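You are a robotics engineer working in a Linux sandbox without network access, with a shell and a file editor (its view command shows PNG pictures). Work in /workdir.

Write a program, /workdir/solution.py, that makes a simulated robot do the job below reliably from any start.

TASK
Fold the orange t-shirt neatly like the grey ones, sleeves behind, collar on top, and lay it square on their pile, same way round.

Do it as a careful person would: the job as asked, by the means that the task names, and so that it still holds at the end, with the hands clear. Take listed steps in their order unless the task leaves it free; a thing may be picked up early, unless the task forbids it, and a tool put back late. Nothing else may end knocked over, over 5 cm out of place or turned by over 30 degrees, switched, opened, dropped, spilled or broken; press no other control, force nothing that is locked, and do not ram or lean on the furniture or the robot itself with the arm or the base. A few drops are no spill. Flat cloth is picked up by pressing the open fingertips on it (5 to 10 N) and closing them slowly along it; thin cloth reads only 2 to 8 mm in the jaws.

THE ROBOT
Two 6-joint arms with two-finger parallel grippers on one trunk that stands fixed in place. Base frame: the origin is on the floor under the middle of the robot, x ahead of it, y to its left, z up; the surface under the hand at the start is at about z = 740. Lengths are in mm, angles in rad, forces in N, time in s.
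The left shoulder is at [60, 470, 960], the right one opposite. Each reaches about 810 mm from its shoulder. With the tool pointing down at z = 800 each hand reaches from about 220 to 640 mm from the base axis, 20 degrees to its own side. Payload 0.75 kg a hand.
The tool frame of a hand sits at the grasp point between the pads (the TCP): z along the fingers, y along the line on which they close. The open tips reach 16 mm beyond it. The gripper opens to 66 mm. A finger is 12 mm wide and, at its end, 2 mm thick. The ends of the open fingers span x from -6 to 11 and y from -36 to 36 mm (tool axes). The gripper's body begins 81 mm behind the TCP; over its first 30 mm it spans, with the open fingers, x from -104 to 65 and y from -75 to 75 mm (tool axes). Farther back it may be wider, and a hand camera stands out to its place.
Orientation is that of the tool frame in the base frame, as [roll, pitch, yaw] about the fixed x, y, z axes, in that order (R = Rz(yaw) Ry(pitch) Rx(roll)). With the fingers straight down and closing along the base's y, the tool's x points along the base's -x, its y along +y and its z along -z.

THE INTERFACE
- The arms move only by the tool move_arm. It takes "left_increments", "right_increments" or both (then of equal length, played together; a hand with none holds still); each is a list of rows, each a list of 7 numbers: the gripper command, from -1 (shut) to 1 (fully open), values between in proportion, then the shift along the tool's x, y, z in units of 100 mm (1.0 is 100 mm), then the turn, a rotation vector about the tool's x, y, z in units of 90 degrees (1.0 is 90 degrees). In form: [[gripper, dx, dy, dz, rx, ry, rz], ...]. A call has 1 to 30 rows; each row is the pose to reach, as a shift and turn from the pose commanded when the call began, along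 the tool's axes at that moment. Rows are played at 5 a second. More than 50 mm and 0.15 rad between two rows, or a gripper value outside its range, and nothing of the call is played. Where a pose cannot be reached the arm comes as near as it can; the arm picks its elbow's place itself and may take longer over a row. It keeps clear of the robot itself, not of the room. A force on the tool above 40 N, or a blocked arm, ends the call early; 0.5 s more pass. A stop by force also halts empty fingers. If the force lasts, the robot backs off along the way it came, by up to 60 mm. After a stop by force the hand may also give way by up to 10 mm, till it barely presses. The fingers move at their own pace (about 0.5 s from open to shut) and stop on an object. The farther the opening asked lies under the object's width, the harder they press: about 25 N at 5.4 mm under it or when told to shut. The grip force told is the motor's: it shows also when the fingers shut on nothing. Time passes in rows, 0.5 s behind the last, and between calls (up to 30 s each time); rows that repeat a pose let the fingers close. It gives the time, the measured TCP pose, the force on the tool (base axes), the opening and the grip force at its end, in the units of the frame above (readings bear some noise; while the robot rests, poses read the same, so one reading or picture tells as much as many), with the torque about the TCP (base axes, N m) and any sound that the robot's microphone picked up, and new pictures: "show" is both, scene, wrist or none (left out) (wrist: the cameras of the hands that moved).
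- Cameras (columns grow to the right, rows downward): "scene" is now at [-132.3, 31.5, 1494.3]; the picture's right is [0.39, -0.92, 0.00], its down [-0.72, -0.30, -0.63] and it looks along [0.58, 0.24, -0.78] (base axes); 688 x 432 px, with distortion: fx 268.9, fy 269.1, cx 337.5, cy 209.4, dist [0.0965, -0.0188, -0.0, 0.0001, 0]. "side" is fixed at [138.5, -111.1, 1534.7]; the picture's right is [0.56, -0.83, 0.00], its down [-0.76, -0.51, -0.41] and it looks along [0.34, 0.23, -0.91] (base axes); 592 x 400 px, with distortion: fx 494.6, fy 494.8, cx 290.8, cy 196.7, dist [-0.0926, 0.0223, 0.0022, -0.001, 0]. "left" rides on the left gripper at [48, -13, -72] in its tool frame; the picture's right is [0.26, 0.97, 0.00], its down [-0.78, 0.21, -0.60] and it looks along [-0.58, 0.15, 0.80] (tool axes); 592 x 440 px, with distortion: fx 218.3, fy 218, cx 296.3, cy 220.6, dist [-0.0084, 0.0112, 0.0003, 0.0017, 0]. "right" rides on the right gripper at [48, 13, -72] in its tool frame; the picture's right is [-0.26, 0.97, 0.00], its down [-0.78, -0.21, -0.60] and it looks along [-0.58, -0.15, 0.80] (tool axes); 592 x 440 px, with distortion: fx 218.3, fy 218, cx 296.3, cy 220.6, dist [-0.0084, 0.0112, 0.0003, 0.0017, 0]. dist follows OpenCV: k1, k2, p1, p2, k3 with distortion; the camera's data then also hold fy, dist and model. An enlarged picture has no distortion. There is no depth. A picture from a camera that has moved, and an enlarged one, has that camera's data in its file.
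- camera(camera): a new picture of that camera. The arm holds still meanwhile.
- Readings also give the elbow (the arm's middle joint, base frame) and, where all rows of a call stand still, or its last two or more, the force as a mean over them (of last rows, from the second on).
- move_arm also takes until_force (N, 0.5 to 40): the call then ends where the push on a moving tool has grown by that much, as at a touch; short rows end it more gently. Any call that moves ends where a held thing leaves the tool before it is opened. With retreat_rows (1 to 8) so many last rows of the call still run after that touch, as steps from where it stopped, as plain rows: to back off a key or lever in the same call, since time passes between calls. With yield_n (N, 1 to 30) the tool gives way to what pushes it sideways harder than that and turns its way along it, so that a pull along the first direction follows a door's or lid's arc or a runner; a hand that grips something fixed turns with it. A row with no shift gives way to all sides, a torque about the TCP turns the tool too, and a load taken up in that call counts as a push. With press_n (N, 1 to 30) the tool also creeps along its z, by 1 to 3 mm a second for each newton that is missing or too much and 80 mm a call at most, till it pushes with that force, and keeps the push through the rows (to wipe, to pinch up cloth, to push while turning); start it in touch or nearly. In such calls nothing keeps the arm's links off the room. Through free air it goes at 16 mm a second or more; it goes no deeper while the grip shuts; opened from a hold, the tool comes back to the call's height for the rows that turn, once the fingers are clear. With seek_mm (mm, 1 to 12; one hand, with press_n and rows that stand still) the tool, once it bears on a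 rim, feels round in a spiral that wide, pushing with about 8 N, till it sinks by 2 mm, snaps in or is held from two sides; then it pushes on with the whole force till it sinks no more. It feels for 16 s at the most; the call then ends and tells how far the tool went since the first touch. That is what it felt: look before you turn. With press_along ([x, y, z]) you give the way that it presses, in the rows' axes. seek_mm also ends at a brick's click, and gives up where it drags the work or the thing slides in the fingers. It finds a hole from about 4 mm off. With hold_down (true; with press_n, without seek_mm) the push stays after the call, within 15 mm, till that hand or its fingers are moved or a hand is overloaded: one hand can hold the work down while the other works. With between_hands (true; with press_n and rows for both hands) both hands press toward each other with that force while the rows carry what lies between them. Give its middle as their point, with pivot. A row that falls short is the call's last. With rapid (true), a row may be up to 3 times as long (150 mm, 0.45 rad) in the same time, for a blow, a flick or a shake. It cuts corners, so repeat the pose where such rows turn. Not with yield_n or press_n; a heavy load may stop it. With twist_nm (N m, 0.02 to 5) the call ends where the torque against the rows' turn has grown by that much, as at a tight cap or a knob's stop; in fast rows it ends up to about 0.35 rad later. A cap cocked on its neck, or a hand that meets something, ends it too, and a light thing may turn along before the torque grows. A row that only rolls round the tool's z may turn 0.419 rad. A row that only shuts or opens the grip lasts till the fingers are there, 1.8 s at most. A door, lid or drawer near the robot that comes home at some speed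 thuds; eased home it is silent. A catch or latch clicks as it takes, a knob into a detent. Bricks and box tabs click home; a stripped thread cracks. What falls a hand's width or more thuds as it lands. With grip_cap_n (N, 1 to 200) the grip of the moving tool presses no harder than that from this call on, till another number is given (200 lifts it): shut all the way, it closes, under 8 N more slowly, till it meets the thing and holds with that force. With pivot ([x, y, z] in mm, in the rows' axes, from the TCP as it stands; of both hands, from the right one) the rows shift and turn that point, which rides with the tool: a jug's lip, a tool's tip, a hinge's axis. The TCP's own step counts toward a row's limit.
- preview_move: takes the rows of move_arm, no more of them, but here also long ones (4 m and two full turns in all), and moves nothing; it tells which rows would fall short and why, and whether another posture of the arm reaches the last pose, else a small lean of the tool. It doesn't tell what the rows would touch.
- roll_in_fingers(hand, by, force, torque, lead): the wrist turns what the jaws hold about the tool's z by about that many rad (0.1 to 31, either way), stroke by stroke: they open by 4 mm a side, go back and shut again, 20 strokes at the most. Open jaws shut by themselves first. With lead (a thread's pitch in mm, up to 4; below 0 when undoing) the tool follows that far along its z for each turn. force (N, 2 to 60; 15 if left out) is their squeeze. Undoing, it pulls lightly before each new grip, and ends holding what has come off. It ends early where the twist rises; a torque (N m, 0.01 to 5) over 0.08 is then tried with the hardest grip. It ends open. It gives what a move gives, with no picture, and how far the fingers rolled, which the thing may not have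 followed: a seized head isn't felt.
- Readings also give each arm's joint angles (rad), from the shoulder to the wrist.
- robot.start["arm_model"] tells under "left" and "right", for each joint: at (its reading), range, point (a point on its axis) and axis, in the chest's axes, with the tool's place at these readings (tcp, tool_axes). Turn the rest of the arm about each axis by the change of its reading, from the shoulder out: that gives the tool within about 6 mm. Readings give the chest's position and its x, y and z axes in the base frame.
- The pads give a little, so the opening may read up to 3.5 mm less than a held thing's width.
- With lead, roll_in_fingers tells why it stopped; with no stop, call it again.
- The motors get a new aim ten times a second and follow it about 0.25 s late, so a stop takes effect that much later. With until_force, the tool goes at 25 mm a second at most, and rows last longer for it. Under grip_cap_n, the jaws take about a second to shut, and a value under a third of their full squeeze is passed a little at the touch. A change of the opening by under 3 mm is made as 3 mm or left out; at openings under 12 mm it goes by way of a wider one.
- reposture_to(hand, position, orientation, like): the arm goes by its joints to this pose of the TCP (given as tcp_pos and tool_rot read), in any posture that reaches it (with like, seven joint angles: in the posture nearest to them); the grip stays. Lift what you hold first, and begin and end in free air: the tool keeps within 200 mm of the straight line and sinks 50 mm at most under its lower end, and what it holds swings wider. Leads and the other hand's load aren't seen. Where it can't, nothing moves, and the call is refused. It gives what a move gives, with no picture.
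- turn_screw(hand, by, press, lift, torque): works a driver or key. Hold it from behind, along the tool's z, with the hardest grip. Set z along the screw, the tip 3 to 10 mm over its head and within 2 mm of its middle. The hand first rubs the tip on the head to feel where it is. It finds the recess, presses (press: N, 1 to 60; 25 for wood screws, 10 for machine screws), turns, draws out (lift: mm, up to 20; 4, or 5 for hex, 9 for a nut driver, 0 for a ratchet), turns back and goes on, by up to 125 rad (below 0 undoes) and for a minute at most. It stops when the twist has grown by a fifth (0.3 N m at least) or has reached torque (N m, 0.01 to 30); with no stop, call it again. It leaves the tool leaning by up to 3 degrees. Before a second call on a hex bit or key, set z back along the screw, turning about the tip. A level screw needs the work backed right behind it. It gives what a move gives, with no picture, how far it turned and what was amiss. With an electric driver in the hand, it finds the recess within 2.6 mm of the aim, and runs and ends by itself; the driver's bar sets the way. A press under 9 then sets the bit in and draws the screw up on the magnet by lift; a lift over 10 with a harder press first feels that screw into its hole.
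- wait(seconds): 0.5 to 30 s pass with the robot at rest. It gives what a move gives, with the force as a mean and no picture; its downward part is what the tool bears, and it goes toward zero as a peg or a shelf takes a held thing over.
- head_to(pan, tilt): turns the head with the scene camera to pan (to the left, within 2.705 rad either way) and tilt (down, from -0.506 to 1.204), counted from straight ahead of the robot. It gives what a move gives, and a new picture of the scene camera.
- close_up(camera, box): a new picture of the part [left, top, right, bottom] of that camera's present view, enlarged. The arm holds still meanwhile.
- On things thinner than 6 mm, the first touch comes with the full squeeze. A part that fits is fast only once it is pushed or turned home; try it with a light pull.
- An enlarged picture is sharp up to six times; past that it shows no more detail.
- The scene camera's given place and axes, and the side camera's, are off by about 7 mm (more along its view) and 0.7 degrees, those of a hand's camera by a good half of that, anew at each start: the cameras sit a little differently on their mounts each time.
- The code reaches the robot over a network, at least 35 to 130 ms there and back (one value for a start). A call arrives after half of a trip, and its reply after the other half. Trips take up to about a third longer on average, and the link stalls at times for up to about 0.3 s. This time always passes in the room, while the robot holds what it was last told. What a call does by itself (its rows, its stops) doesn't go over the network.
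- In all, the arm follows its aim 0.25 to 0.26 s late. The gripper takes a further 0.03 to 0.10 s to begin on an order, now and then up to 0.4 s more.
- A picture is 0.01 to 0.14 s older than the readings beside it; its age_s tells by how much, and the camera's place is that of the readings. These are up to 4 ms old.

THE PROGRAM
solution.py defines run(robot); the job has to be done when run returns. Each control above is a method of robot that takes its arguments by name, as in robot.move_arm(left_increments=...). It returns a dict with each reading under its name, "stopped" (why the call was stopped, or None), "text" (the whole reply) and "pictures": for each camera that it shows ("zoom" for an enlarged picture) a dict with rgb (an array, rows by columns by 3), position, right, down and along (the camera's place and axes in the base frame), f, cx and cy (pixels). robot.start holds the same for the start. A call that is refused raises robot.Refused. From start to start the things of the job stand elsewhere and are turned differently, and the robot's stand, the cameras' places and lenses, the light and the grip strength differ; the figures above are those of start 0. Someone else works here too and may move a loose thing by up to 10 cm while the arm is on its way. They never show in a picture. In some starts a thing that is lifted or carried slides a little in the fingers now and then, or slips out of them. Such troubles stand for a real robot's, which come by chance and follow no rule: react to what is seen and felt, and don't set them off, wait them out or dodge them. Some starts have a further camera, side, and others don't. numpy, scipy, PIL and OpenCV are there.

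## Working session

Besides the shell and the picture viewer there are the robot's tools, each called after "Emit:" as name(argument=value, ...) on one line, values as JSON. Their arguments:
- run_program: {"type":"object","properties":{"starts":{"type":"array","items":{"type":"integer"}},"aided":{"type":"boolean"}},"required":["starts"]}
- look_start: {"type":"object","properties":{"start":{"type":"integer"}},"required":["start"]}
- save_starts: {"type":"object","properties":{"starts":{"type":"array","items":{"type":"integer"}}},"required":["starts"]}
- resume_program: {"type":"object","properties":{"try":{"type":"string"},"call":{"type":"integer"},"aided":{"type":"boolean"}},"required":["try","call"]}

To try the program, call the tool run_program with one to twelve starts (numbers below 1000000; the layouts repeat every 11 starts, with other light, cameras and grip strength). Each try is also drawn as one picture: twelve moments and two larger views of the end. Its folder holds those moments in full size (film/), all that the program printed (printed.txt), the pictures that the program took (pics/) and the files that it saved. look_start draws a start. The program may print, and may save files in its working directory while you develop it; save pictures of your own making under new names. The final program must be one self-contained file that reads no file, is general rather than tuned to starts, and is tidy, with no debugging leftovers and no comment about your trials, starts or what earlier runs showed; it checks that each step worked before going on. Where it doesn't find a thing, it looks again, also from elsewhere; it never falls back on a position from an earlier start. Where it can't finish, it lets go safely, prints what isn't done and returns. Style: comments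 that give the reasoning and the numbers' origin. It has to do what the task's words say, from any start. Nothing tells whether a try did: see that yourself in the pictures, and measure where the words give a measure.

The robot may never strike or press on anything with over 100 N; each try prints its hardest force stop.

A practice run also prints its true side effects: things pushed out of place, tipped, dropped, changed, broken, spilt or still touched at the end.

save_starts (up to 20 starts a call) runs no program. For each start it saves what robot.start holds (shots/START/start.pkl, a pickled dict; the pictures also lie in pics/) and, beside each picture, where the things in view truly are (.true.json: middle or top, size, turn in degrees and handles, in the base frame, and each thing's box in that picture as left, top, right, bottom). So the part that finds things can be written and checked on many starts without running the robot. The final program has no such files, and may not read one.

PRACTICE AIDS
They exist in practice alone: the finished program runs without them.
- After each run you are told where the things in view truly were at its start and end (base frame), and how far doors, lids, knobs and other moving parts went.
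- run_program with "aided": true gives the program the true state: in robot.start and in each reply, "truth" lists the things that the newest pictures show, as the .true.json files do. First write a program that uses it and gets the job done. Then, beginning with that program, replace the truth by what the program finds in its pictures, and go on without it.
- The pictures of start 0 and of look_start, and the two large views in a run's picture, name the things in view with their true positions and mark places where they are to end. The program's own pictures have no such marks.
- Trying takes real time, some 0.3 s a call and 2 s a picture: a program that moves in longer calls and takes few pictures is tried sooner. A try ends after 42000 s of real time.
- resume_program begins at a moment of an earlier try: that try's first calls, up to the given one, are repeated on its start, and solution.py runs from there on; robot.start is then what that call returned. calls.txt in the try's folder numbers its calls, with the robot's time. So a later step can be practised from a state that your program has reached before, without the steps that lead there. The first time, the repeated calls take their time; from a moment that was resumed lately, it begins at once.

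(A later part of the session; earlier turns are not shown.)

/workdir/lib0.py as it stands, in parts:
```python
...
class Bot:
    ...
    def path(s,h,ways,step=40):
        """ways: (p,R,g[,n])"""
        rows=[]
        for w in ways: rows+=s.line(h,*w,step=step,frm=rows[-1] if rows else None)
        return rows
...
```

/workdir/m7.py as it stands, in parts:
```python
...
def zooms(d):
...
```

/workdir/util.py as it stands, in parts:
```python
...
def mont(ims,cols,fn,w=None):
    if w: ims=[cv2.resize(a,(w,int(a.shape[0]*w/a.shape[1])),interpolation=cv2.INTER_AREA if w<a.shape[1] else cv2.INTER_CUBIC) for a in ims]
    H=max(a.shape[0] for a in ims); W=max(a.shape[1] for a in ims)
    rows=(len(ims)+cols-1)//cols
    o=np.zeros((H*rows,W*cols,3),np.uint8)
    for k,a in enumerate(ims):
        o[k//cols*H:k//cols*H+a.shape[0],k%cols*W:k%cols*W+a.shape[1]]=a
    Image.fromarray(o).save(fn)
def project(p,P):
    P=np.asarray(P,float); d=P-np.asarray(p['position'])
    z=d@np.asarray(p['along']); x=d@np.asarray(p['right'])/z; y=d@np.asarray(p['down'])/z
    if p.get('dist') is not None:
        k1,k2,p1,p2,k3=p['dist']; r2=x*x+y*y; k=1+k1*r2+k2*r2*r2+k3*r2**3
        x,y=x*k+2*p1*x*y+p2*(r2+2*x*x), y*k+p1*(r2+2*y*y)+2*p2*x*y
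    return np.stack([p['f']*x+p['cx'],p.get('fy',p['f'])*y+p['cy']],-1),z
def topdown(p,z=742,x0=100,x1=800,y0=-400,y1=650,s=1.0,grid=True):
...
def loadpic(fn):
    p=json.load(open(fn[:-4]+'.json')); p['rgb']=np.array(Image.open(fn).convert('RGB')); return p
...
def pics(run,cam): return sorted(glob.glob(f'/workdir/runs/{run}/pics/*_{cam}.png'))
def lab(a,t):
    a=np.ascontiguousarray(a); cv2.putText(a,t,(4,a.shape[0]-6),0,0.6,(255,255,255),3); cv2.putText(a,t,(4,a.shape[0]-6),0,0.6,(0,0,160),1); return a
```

```bash
cd /workdir; python3 m7.py 019 all 'packet:-1:760,placed:-1:800' 145,135 6 tmp/a.png; for s in $(seq 158 169); do echo "== $s $(head -1 runs/019_start$s/log.txt)"; grep -hE '^(axis|   edge|placed|MISSED|CUT|INTERR|GIVEUP|strip|packet)' runs/019_start$s/log.txt | cut -c1-170; done
```

```text
== 158 {}
strip F(492,66,5.3) 446x187
strip F(504,-42,173.6) 448x176
packet F(499,-42,-6.4) 444x174
axis F(282,-14,-6.9) 187 171
   edge 243 0 245 tips [194.1  -2.9] stop 190 rest [23.4  2.2  0. ] grasp 56 2
packet F(451,-38,-3.7) 227x188
placed F(366,421,-1.8) 223x201 [-3.   0.3] -3.7030436936477074
== 159 {'dY': 34}
strip F(504,57,7.2) 442x198
strip F(514,-34,173.6) 448x188
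packet F(509,-34,-6.4) 445x186
axis F(291,-8,-6.4) 184 191
   edge 190 0 234 tips [142.2   2.4] stop 137 rest [63.6 -5.1  0. ] grasp 56 4
packet F(473,-19,-2.8) 229x210
CUT None ["left hand out of reach, approached as far as the arm can: row 4 (row 4: the arm would meet the robot's body; short by 3.0 mm and 0.0 rad)"]
CUT None ["left hand out of reach, approached as far as the arm can: row 1 (row 1: the arm would meet the robot's body; short by 7.0 mm and 0.0 rad)"]
placed F(341,410,-7.0) 239x206 [ 3.7 -1.3] -5.311686202542779
== 160 {}
strip F(496,56,3.6) 437x191
strip F(518,-36,173.4) 449x181
packet F(513,-35,-6.6) 445x180
axis F(295,-9,-6.8) 193 167
   edge 180 -19 228 tips [124.1   2.4] stop 125 rest [ 71.9 -18.3   0. ] grasp 58 -1
packet F(480,-52,-15.2) 244x194
placed F(386,488,-0.7) 248x196 [ 2.1 10. ] -1.3832296911366777
== 161 {'vH': 50, 'aT': 172, 'xT': 497, 'yT': 48, 'aH': 110}
MISSED ['left']
strip F(503,-63,-3.1) 444x195
strip F(504,44,-171.8) 448x191
packet F(499,44,8.2) 444x189
axis F(282,13,8.4) 192 194
   edge 205 2 259 tips [150.6   0.6] stop 154 rest [79.5  9.4  0. ] grasp 54 -2
packet F(502,34,3.7) 246x199
placed F(346,378,-14.0) 267x197 [3.2 3.9] -16.440295445746955
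== 162 {'vH': 50, 'aT': 172, 'xT': 497, 'yT': 48, 'aH': 110, 'dY': 34}
strip F(496,-63,-4.6) 440x194
strip F(500,53,-171.4) 446x190
packet F(495,53,8.6) 443x189
axis F(280,23,8.6) 201 184
   edge 206 0 257 tips [156.5   0.3] stop 156 rest [75.5 11.1  0. ] grasp 53 0
packet F(490,60,14.1) 236x198
placed F(340,374,-1.3) 248x198 [1.9 3.4] -5.136001230213671
== 163 {'vH': 50, 'aT': 172, 'xT': 497, 'yT': 48, 'aH': 110}
strip F(500,69,7.0) 441x178
strip F(496,-46,174.8) 445x177
packet F(491,-45,-5.2) 442x175
axis F(275,-24,-5.3) 180 169
   edge 253 0 260 tips [200.2   3.3] stop 202 rest [33.6 -6.7  0. ] grasp 54 0
packet F(466,-47,-1.8) 216x180
placed F(362,470,4.6) 224x193 [ 1.3 10.1] 1.5337849398378722
== 164 {'vH': 50, 'aT': 172, 'xT': 497, 'yT': 48, 'aH': 110, 'dY': 34}
strip F(497,-65,-7.6) 443x188
strip F(498,45,-174.9) 447x180
packet F(493,45,5.1) 444x178
axis F(275,25,5.3) 180 192
   edge 205 0 254 tips [152.   -3.6] stop 155 rest [76.2  9.8  0. ] grasp 53 -1
packet F(488,43,3.3) 234x191
placed F(331,368,-15.1) 251x204 [-2.6 -1.4] -16.302028004448477
== 165 {'vH': 50, 'aT': 172, 'xT': 497, 'yT': 48, 'aH': 110}
strip F(485,58,5.1) 437x190
strip F(493,-50,163.7) 443x186
packet F(488,-49,-16.3) 440x185
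axis F(281,16,-16.4) 196 179
   edge 185 0 238 tips [131.9   5.6] stop 130 rest [ 71.9 -25.3   0. ] grasp 58 2
packet F(457,-30,-16.3) 236x188
placed F(356,420,4.0) 245x193 [1.2 5.7] 1.2972885465234505
== 166 {'vH': 50, 'aT': 160, 'xT': 492, 'yT': 45, 'aH': 125}
strip F(505,65,6.6) 445x190
strip F(504,-36,157.7) 456x189
packet F(498,-36,-22.3) 452x187
axis F(293,51,-22.4) 188 189
   edge 174 0 244 tips [119.2  -1.3] stop 124 rest [ 76.3 -24.9   0. ] grasp 53 5
packet F(481,-8,-20.8) 250x193
placed F(361,466,-0.2) 256x193 [-2.1  3.4] -2.067330701560404
== 167 {'vH': 50, 'aT': 160, 'xT': 492, 'yT': 45, 'aH': 125, 'dY': 34}
strip F(495,-64,-4.4) 438x192
strip F(492,33,-158.9) 446x191
packet F(487,33,21.1) 443x189
axis F(283,-45,21.0) 199 186
   edge 214 0 248 tips [165.8   1.9] stop 162 rest [53.  17.6  0. ] grasp 55 -1
packet F(460,16,25.5) 229x190
placed F(362,361,4.0) 228x196 [5.1 5.5] 1.9597770979419127
== 168 {'vH': 50, 'aT': 160, 'xT': 492, 'yT': 45, 'aH': 125}
strip F(495,56,6.1) 439x186
strip F(492,-48,158.0) 452x182
packet F(487,-48,-22.0) 448x181
axis F(283,39,-22.0) 192 179
   edge 235 0 258 tips [180.7  -0.4] stop 181 rest [ 44.8 -19.4   0. ] grasp 57 -2
packet F(462,-37,-26.3) 231x194
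CUT None ["left hand out of reach, approached as far as the arm can: row 4 (row 4: the arm would meet the robot's body; short by 12.0 mm and 0.0 rad)"]
CUT None ["left hand out of reach, approached as far as the arm can: row 1 (row 1: the arm would meet the robot's body; short by 16.0 mm and 0.017 rad)"]
placed F(338,429,-0.4) 239x201 [9.8 5. ] -0.5665574493767334
== 169 {'vH': 50, 'aT': 160, 'xT': 492, 'yT': 45, 'aH': 125, 'dY': 34}
strip F(488,52,4.8) 438x191
strip F(505,-42,157.7) 443x191
packet F(499,-42,-22.3) 439x190
axis F(300,42,-22.5) 199 179
   edge 196 0 233 tips [143.5  -6.6] stop 142 rest [ 59.7 -13.6   0. ] grasp 57 4
packet F(469,-17,-18.9) 235x197
placed F(371,410,-4.0) 243x196 [  4.6 -11.7] -7.009302861836691
```

View /workdir/tmp/a.png

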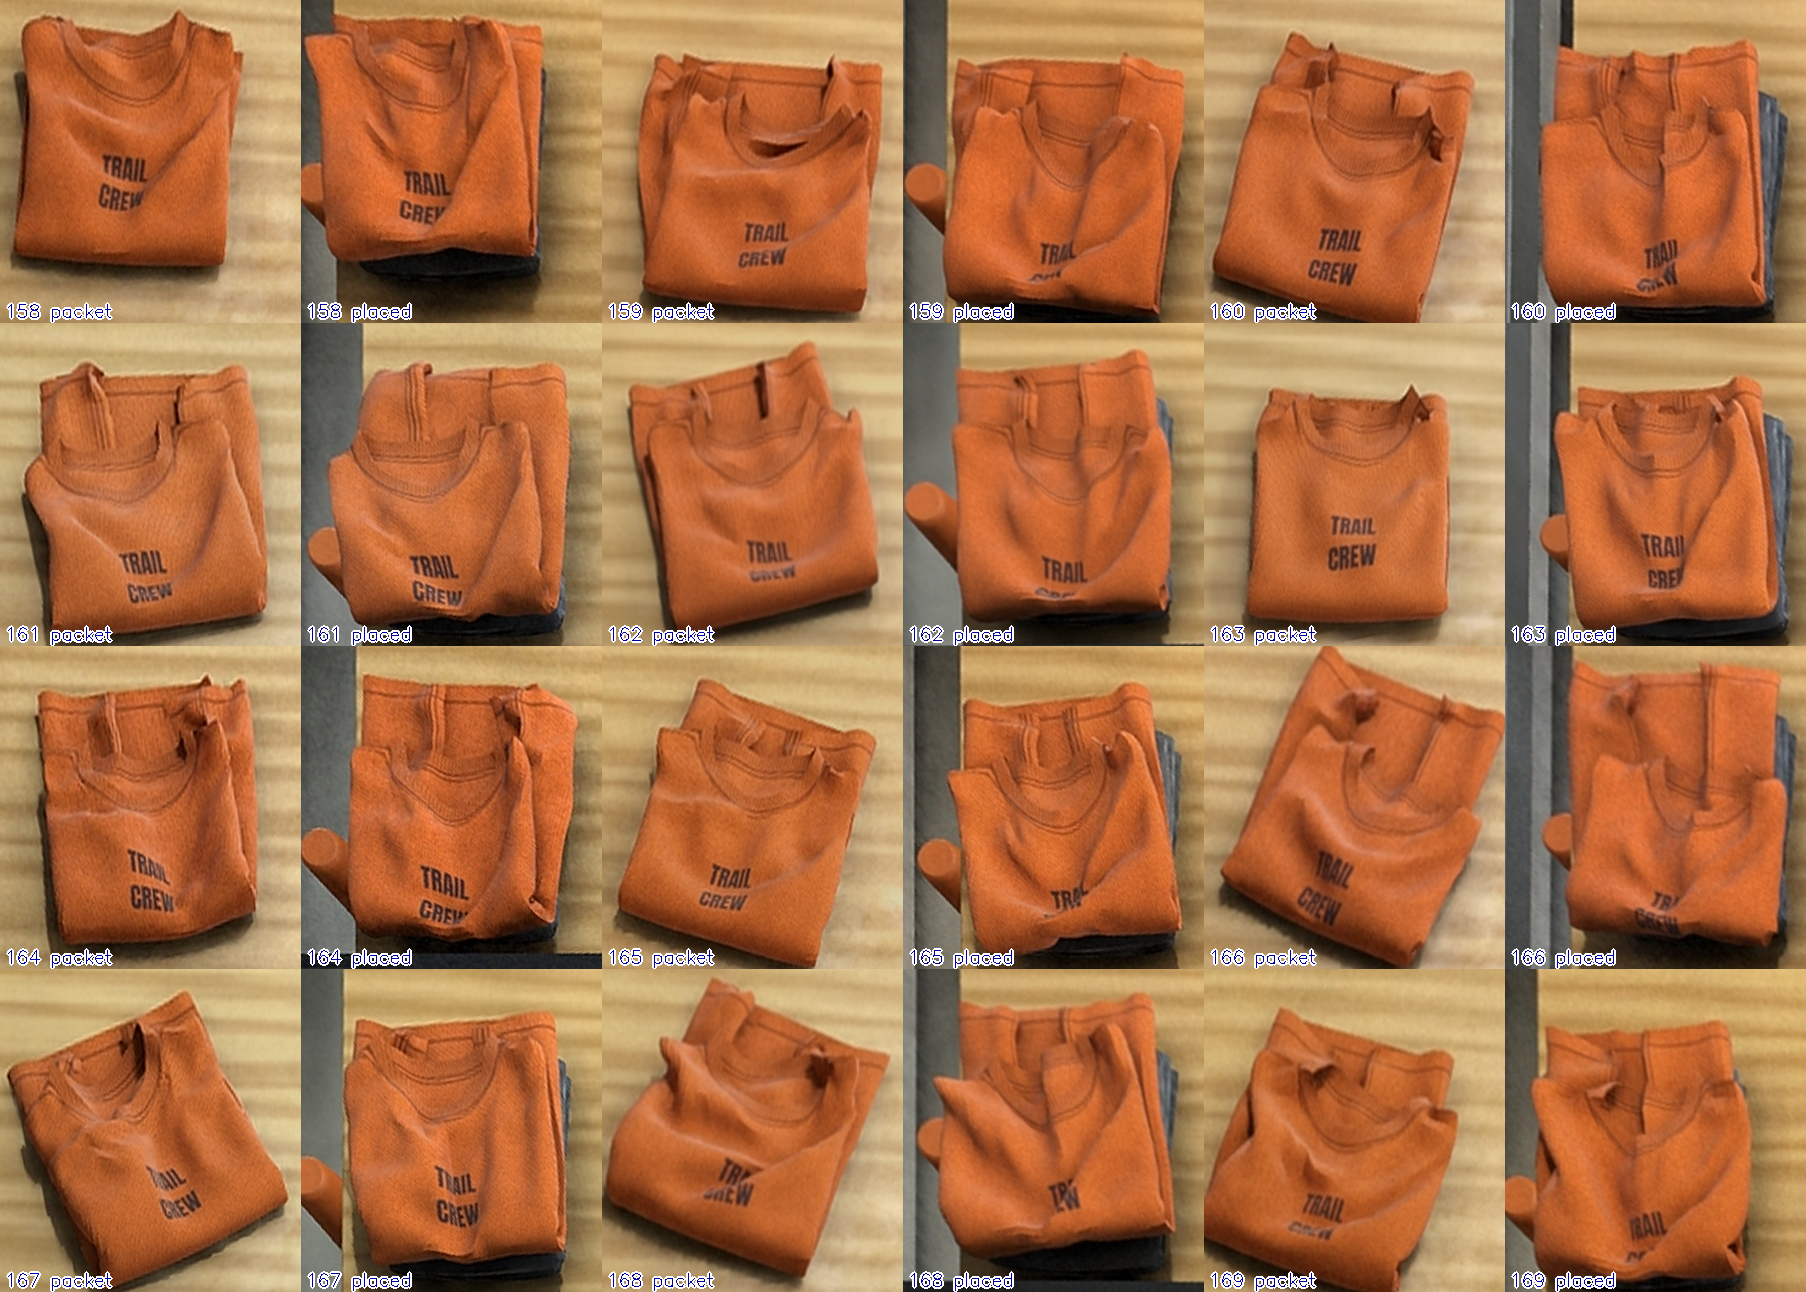

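```bash
cd /workdir; python3 m7.py 019 158,160,161,166 'lifted:0:747,laid:0:747,pulled:0:747,packet:-1:760' 200,160 8 tmp/a.png; grep -hE '^(lift|peel|rest|   hem|   edge)' runs/019_start161/log.txt | cut -c1-170;  grep -hE '^(lift|peel|rest|   hem|   edge)' runs/017_start148/log.txt | cut -c1-170
```

```text
lift     t=133.3 l p=[252.7  75.6 856.3] e=[ 0.9 -4.6  5.3] tilt=29 F=[ 0.7 -1.8  3.3] w=4.5 ff=20.8
lift     t=133.3 r p=[269.9 -57.3 858.1] e=[1.5 1.7 7.1] tilt=28 F=[1.2 1.  3. ] w=6.7 ff=4.7
   hem 205 82 -78
lifted F(282,13,8.4)
peel     t=136.6 l p=[431.  105.3 771.9] e=[-1.3 -3.   0.9] tilt=38 F=[-7.   2.9  2.2] w=4.5 ff=20.6
peel     t=136.6 r p=[450.3 -27.9 774.4] e=[-4.4  2.1  3.4] tilt=38 F=[-10.5  -6.3   1.7] w=6.7 ff=4.6
   hem 259 69 -80
   edge 205 2 259 tips [150.6   0.6] stop 154 rest [79.5  9.4  0. ] grasp 54 -2
rest     t=139.2 l p=[508.1 113.2 772.5] e=[-3.6 -4.4  1.5] tilt=38 F=[-10.6   4.    2.3] w=4.5 ff=21.4
rest     t=139.2 r p=[531.3 -17.  771.3] e=[-2.9  3.6  0.3] tilt=46 F=[-11.4  -6.1   2.7] w=6.7 ff=4.1
lift     t=114.7 l p=[250.6  71.4 934.4] e=[ 0.8  2.4 -6.6] tilt=29 F=[ 2.4 -4.  -2.6] w=2.1 ff=24.9
lift     t=114.7 r p=[245.3 -81.1 933.8] e=[-1.6 -4.2 -7.2] tilt=29 F=[-0.1  0.7 -4.7] w=6.0 ff=2.4
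lifted
peel     t=118.3 l p=[461.7  50.6 812.3] e=[-1.   0.8  1.3] tilt=33 F=[-8.1  4.5  1. ] w=2.1 ff=25.2
peel     t=118.3 r p=[456.5 -94.1 812.3] e=[-0.4  1.8  1.3] tilt=34 F=[-5.6 -3.8  1.8] w=3.9 ff=25.0
peeled
   edge 260.27071786049476 tips [205.8   0.4] stop 203.7095599604667 rest [33.5  0.6  0. ]
rest     t=121.7 l p=[530.9  45.  772.5] e=[-1.2 -2.1  1.5] tilt=47 F=[-5.1  2.8  2.4] w=2.1 ff=24.4
rest     t=121.7 r p=[527.5 -95.  779.8] e=[1.2 3.5 8.8] tilt=42 F=[-14.8  -6.4   4.6] w=3.9 ff=25.0
```

View /workdir/tmp/a.png

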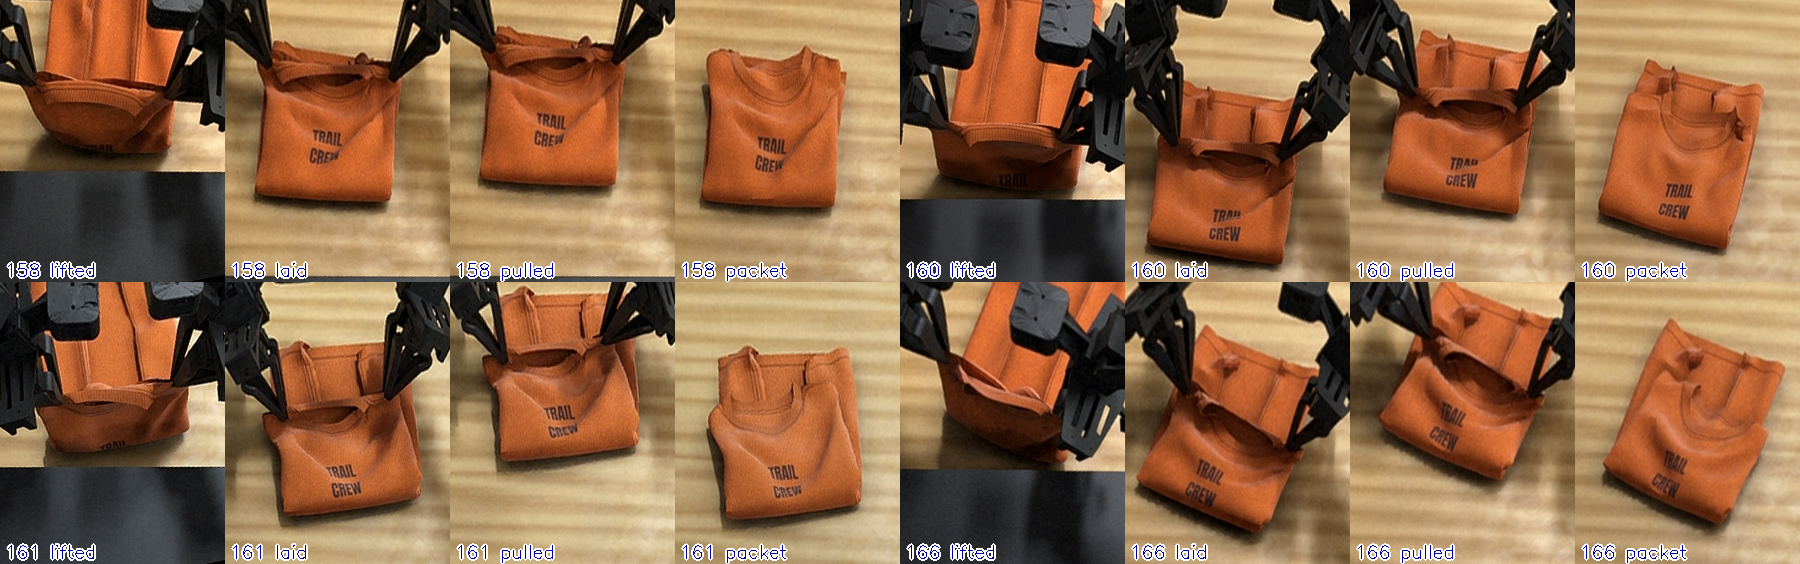

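```bash
cd /workdir; cat > lif.py <<'E'
import sys,os,re
os.chdir('/workdir'); sys.path.insert(0,'/workdir')
from util import *
from m7 import zooms
ims=[]
for s in range(158,170):
    Z=zooms(f'runs/019_start{s}')
    for l,f,c in Z:
        if l.startswith('lifted'):
            a=topdown(loadpic(f),z=747,x0=180,x1=680,y0=c[1]-200,y1=c[1]+200,s=0.75); ims.append(lab(a,str(s))); break
mont(ims,6,'tmp/a.png')
E
python3 lif.py
```

```text
(no output)
```

View /workdir/tmp/a.png

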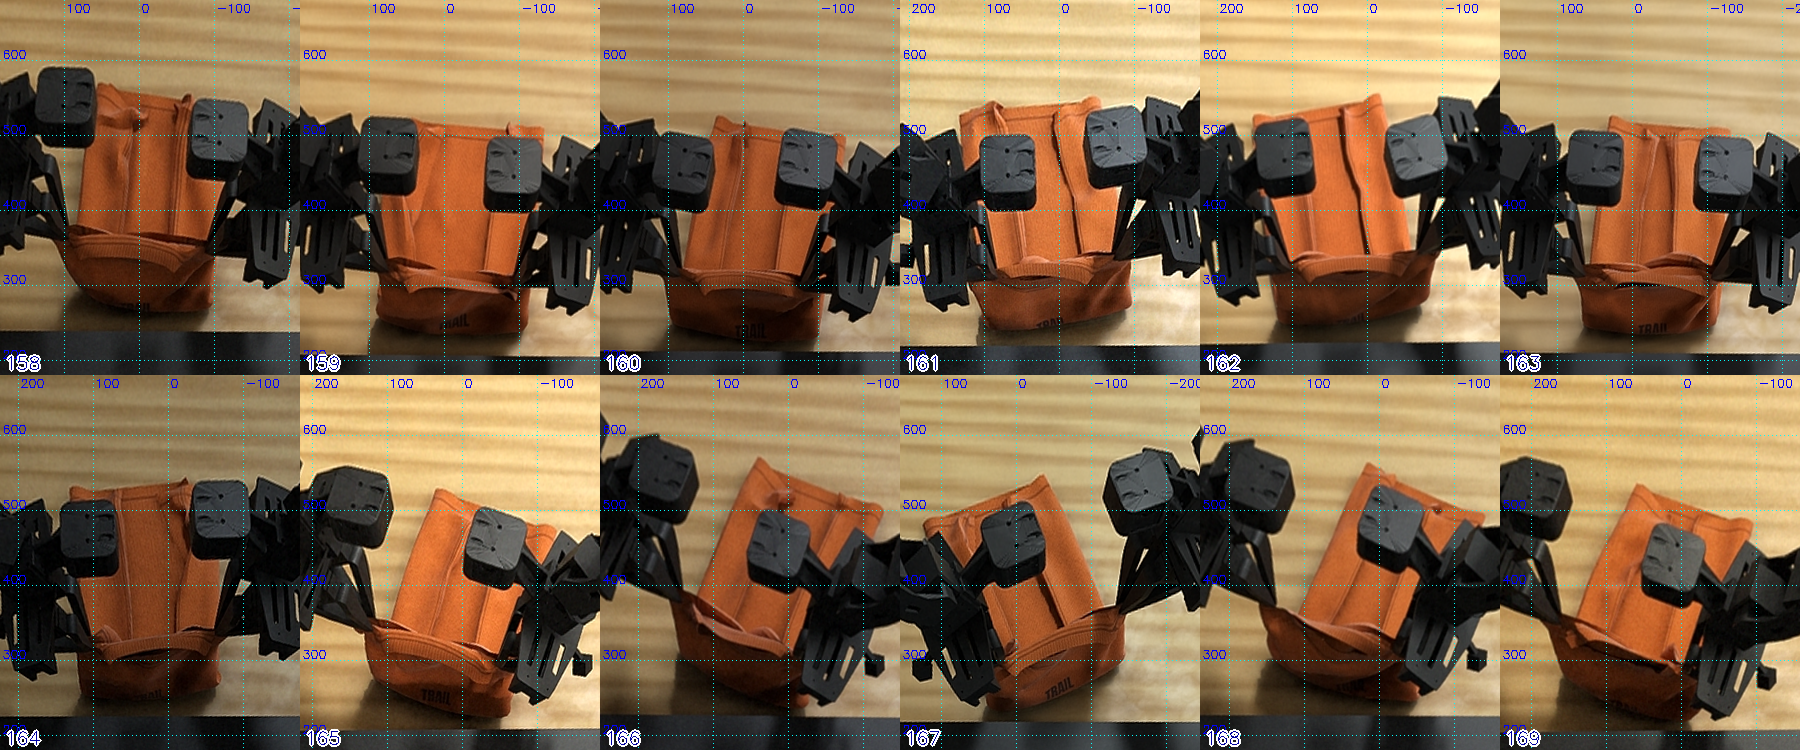

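```bash
cd /workdir; ls runs/019_start163/film; ls runs/019_start163/pics | tail -12; python3 - <<'E'
from util import *
ims=[]
for s in (158,163,167,162):
    r=f'019_start{s}'
    ims.append(loadpic(pics(r,'left')[-1])['rgb'])
    for f in pics(r,'side')[-3:]:
        p=loadpic(f); uv,_=project(p,[400,430,790]); x,y=uv.astype(int); a=p['rgb'][max(0,y-95):y+95,max(0,x-128):x+128]; ims.append(a)
    while len(ims)%4: ims.append(np.zeros((440,592,3),np.uint8))
mont(ims,4,'tmp/a.png',w=450)
E
```

```text
00_0s.png
01_8s.png
02_27s.png
03_39s.png
04_51s.png
05_65s.png
06_84s.png
07_95s.png
08_108s.png
09_124s.png
10_156s.png
11_179s.png
122_side.json
122_side.png
126_zoom.json
126_zoom.png
127_zoom.json
127_zoom.png
128_side.json
128_side.png
130_zoom.json
130_zoom.png
131_left.json
131_left.png
```

View /workdir/tmp/a.png

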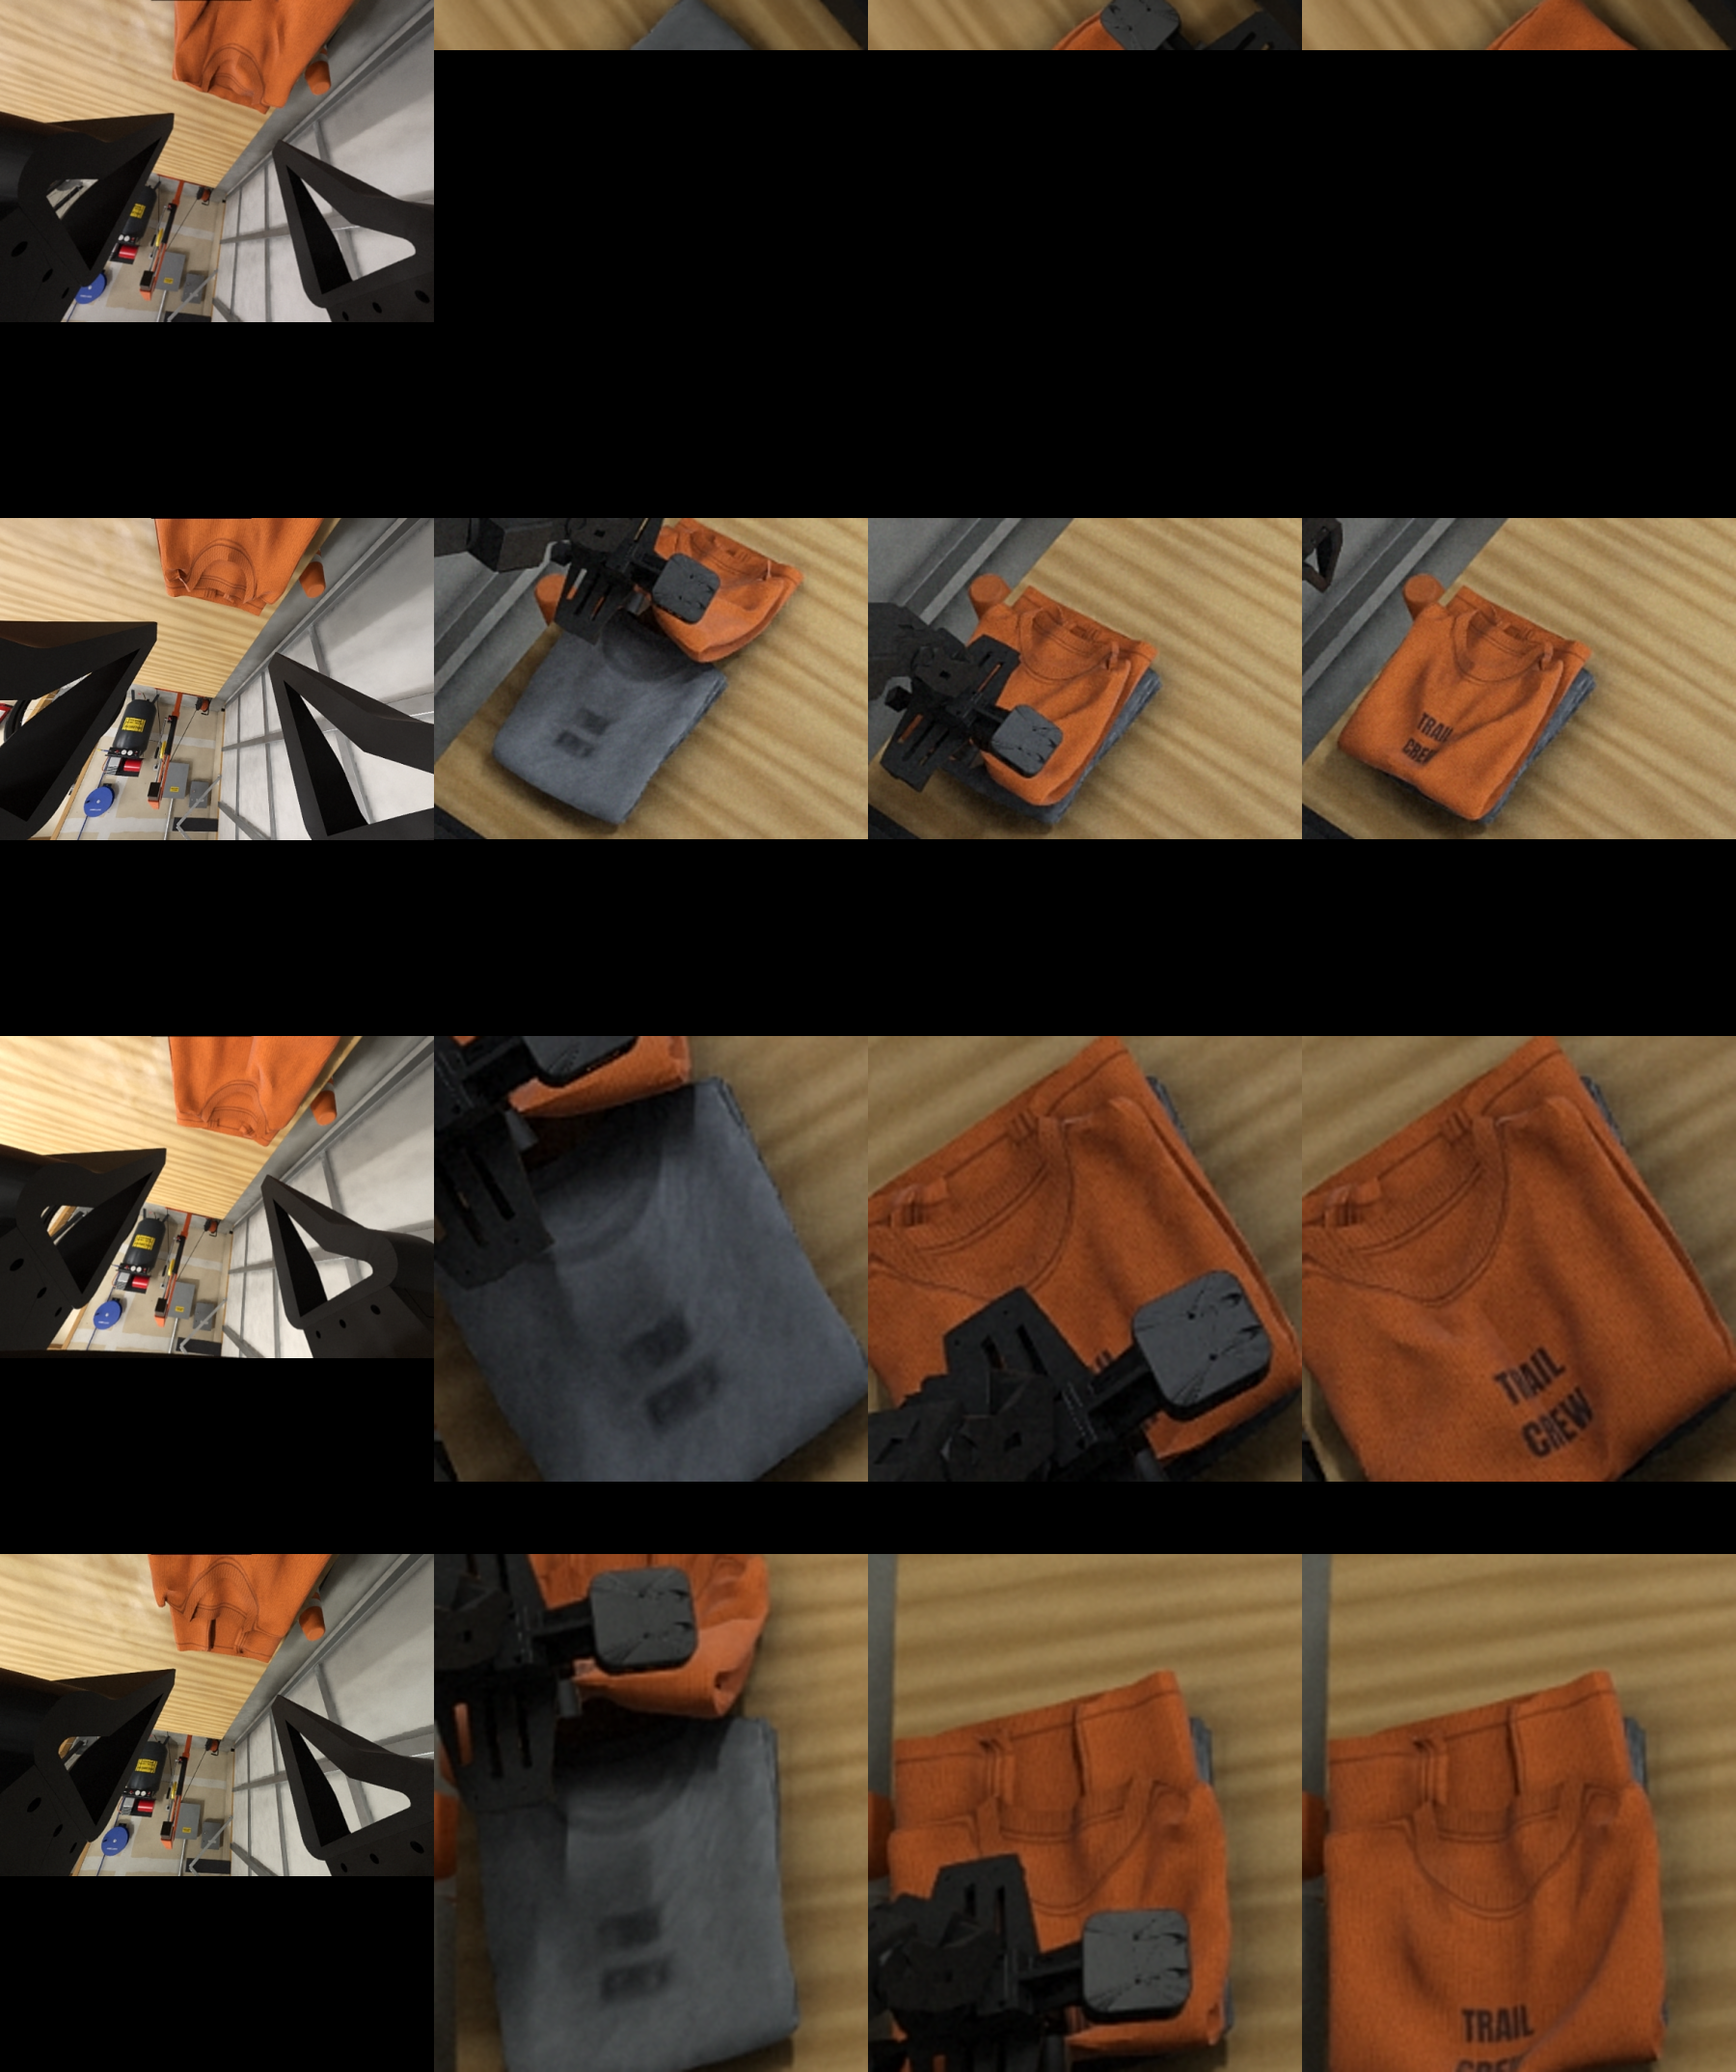

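View /workdir/runs/019_start163/film.png

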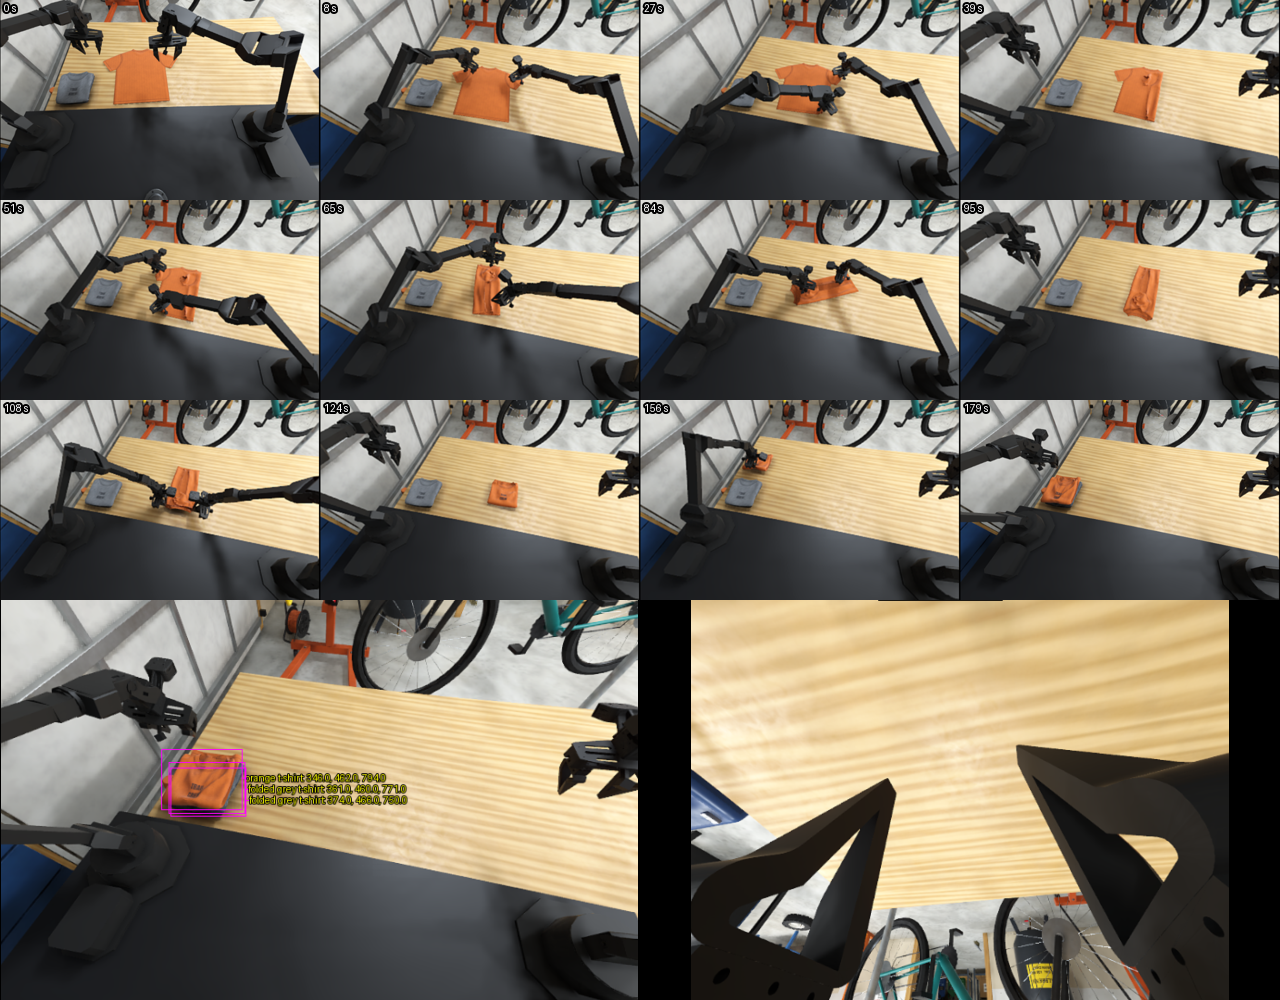

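```bash
cd /workdir; python3 m7.py 019 all 'strip:0:748,strip:-1:748' 250,135 8 tmp/a.png
```

```text
(no output)
```

View /workdir/tmp/a.png

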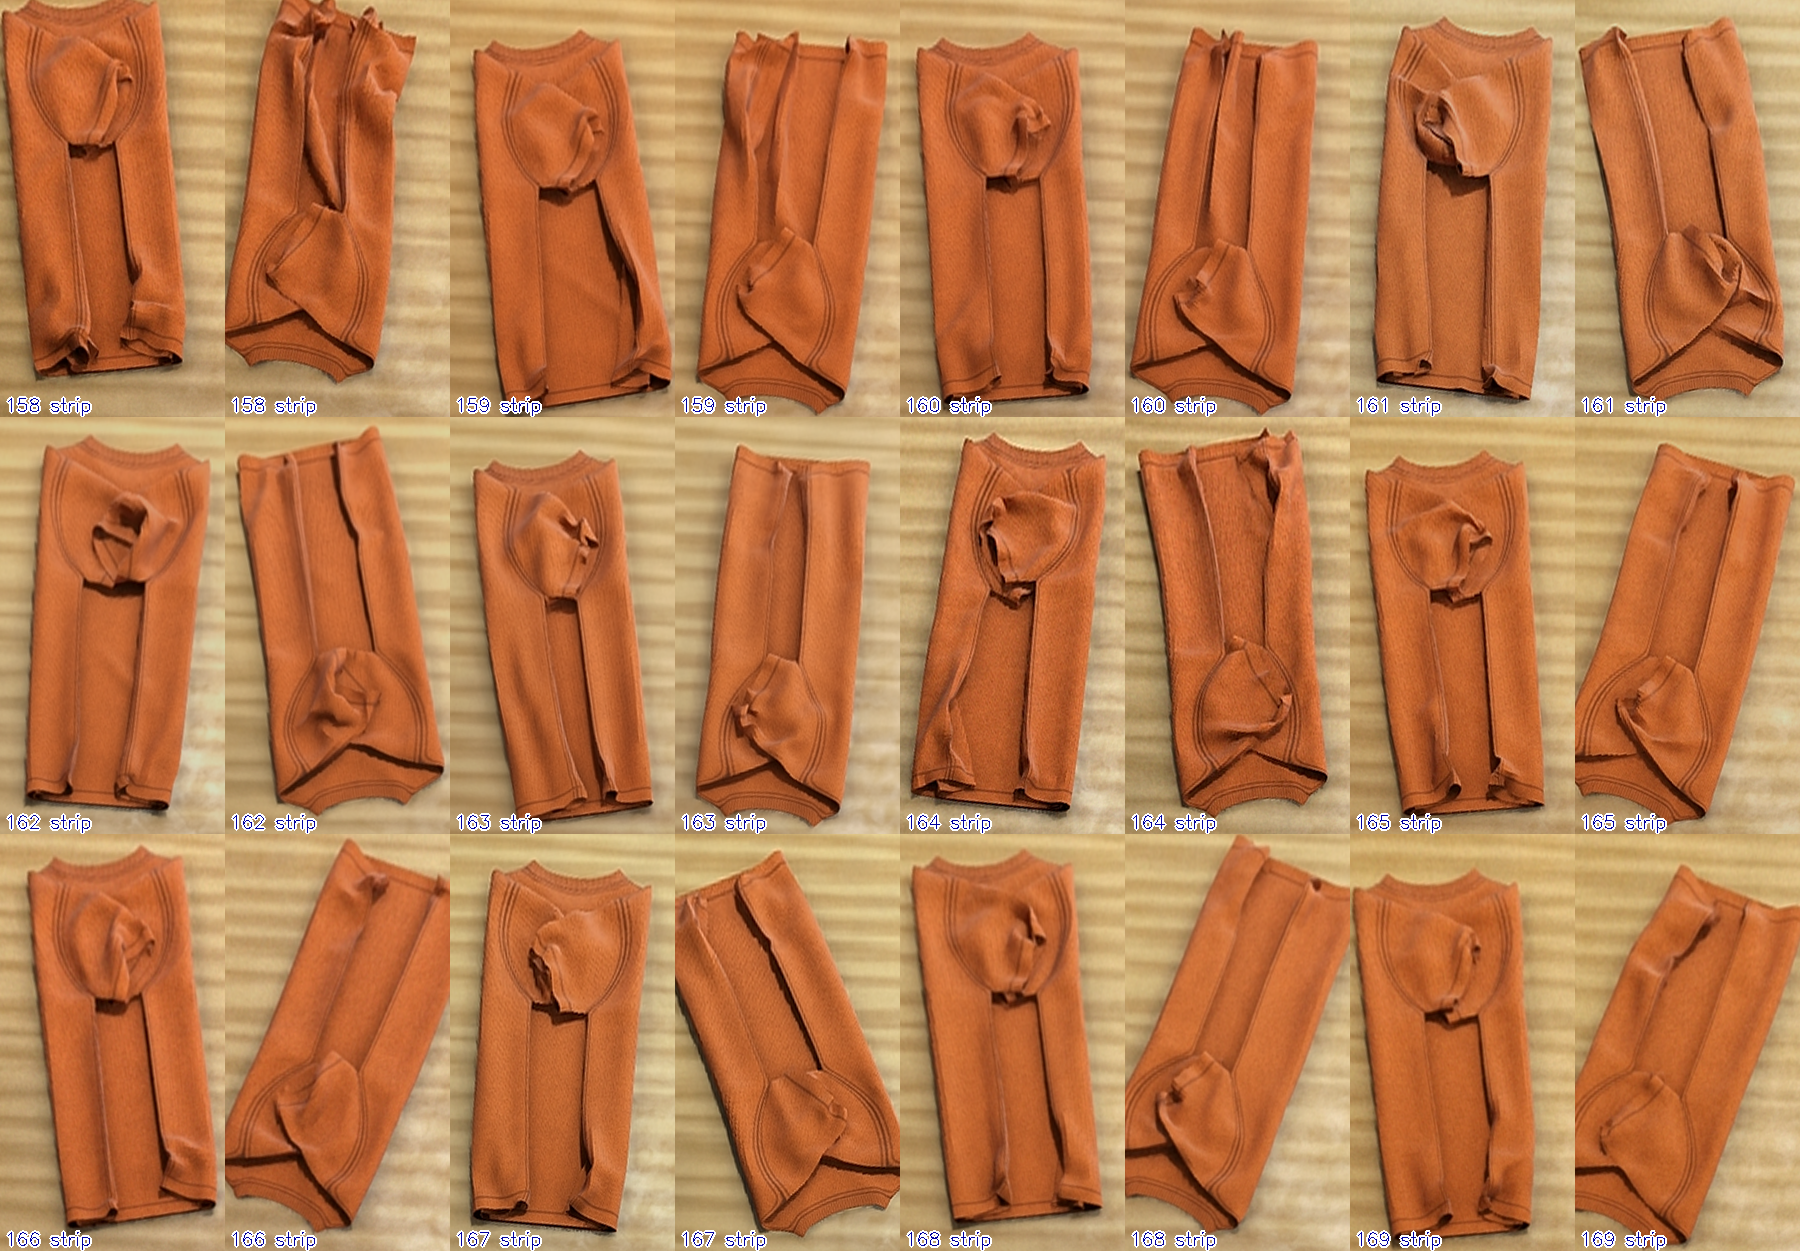

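```bash
cd /workdir; cat > lif.py <<'E'
import sys,os,re
os.chdir('/workdir'); sys.path.insert(0,'/workdir')
from util import *
from m7 import zooms
ims=[]
for s in (146,147,148,149,151,152):
    Z=zooms(f'runs/017_start{s}')
    for pat in ('lifted','peeled'):
      for l,f,c in Z:
        if l.startswith(pat):
            a=topdown(loadpic(f),z=747,x0=220,x1=700,y0=c[1]-200,y1=c[1]+200,s=0.75); ims.append(lab(a,str(s)+pat)); break
mont(ims,6,'tmp/a.png')
E
python3 lif.py
```

```text
(no output)
```

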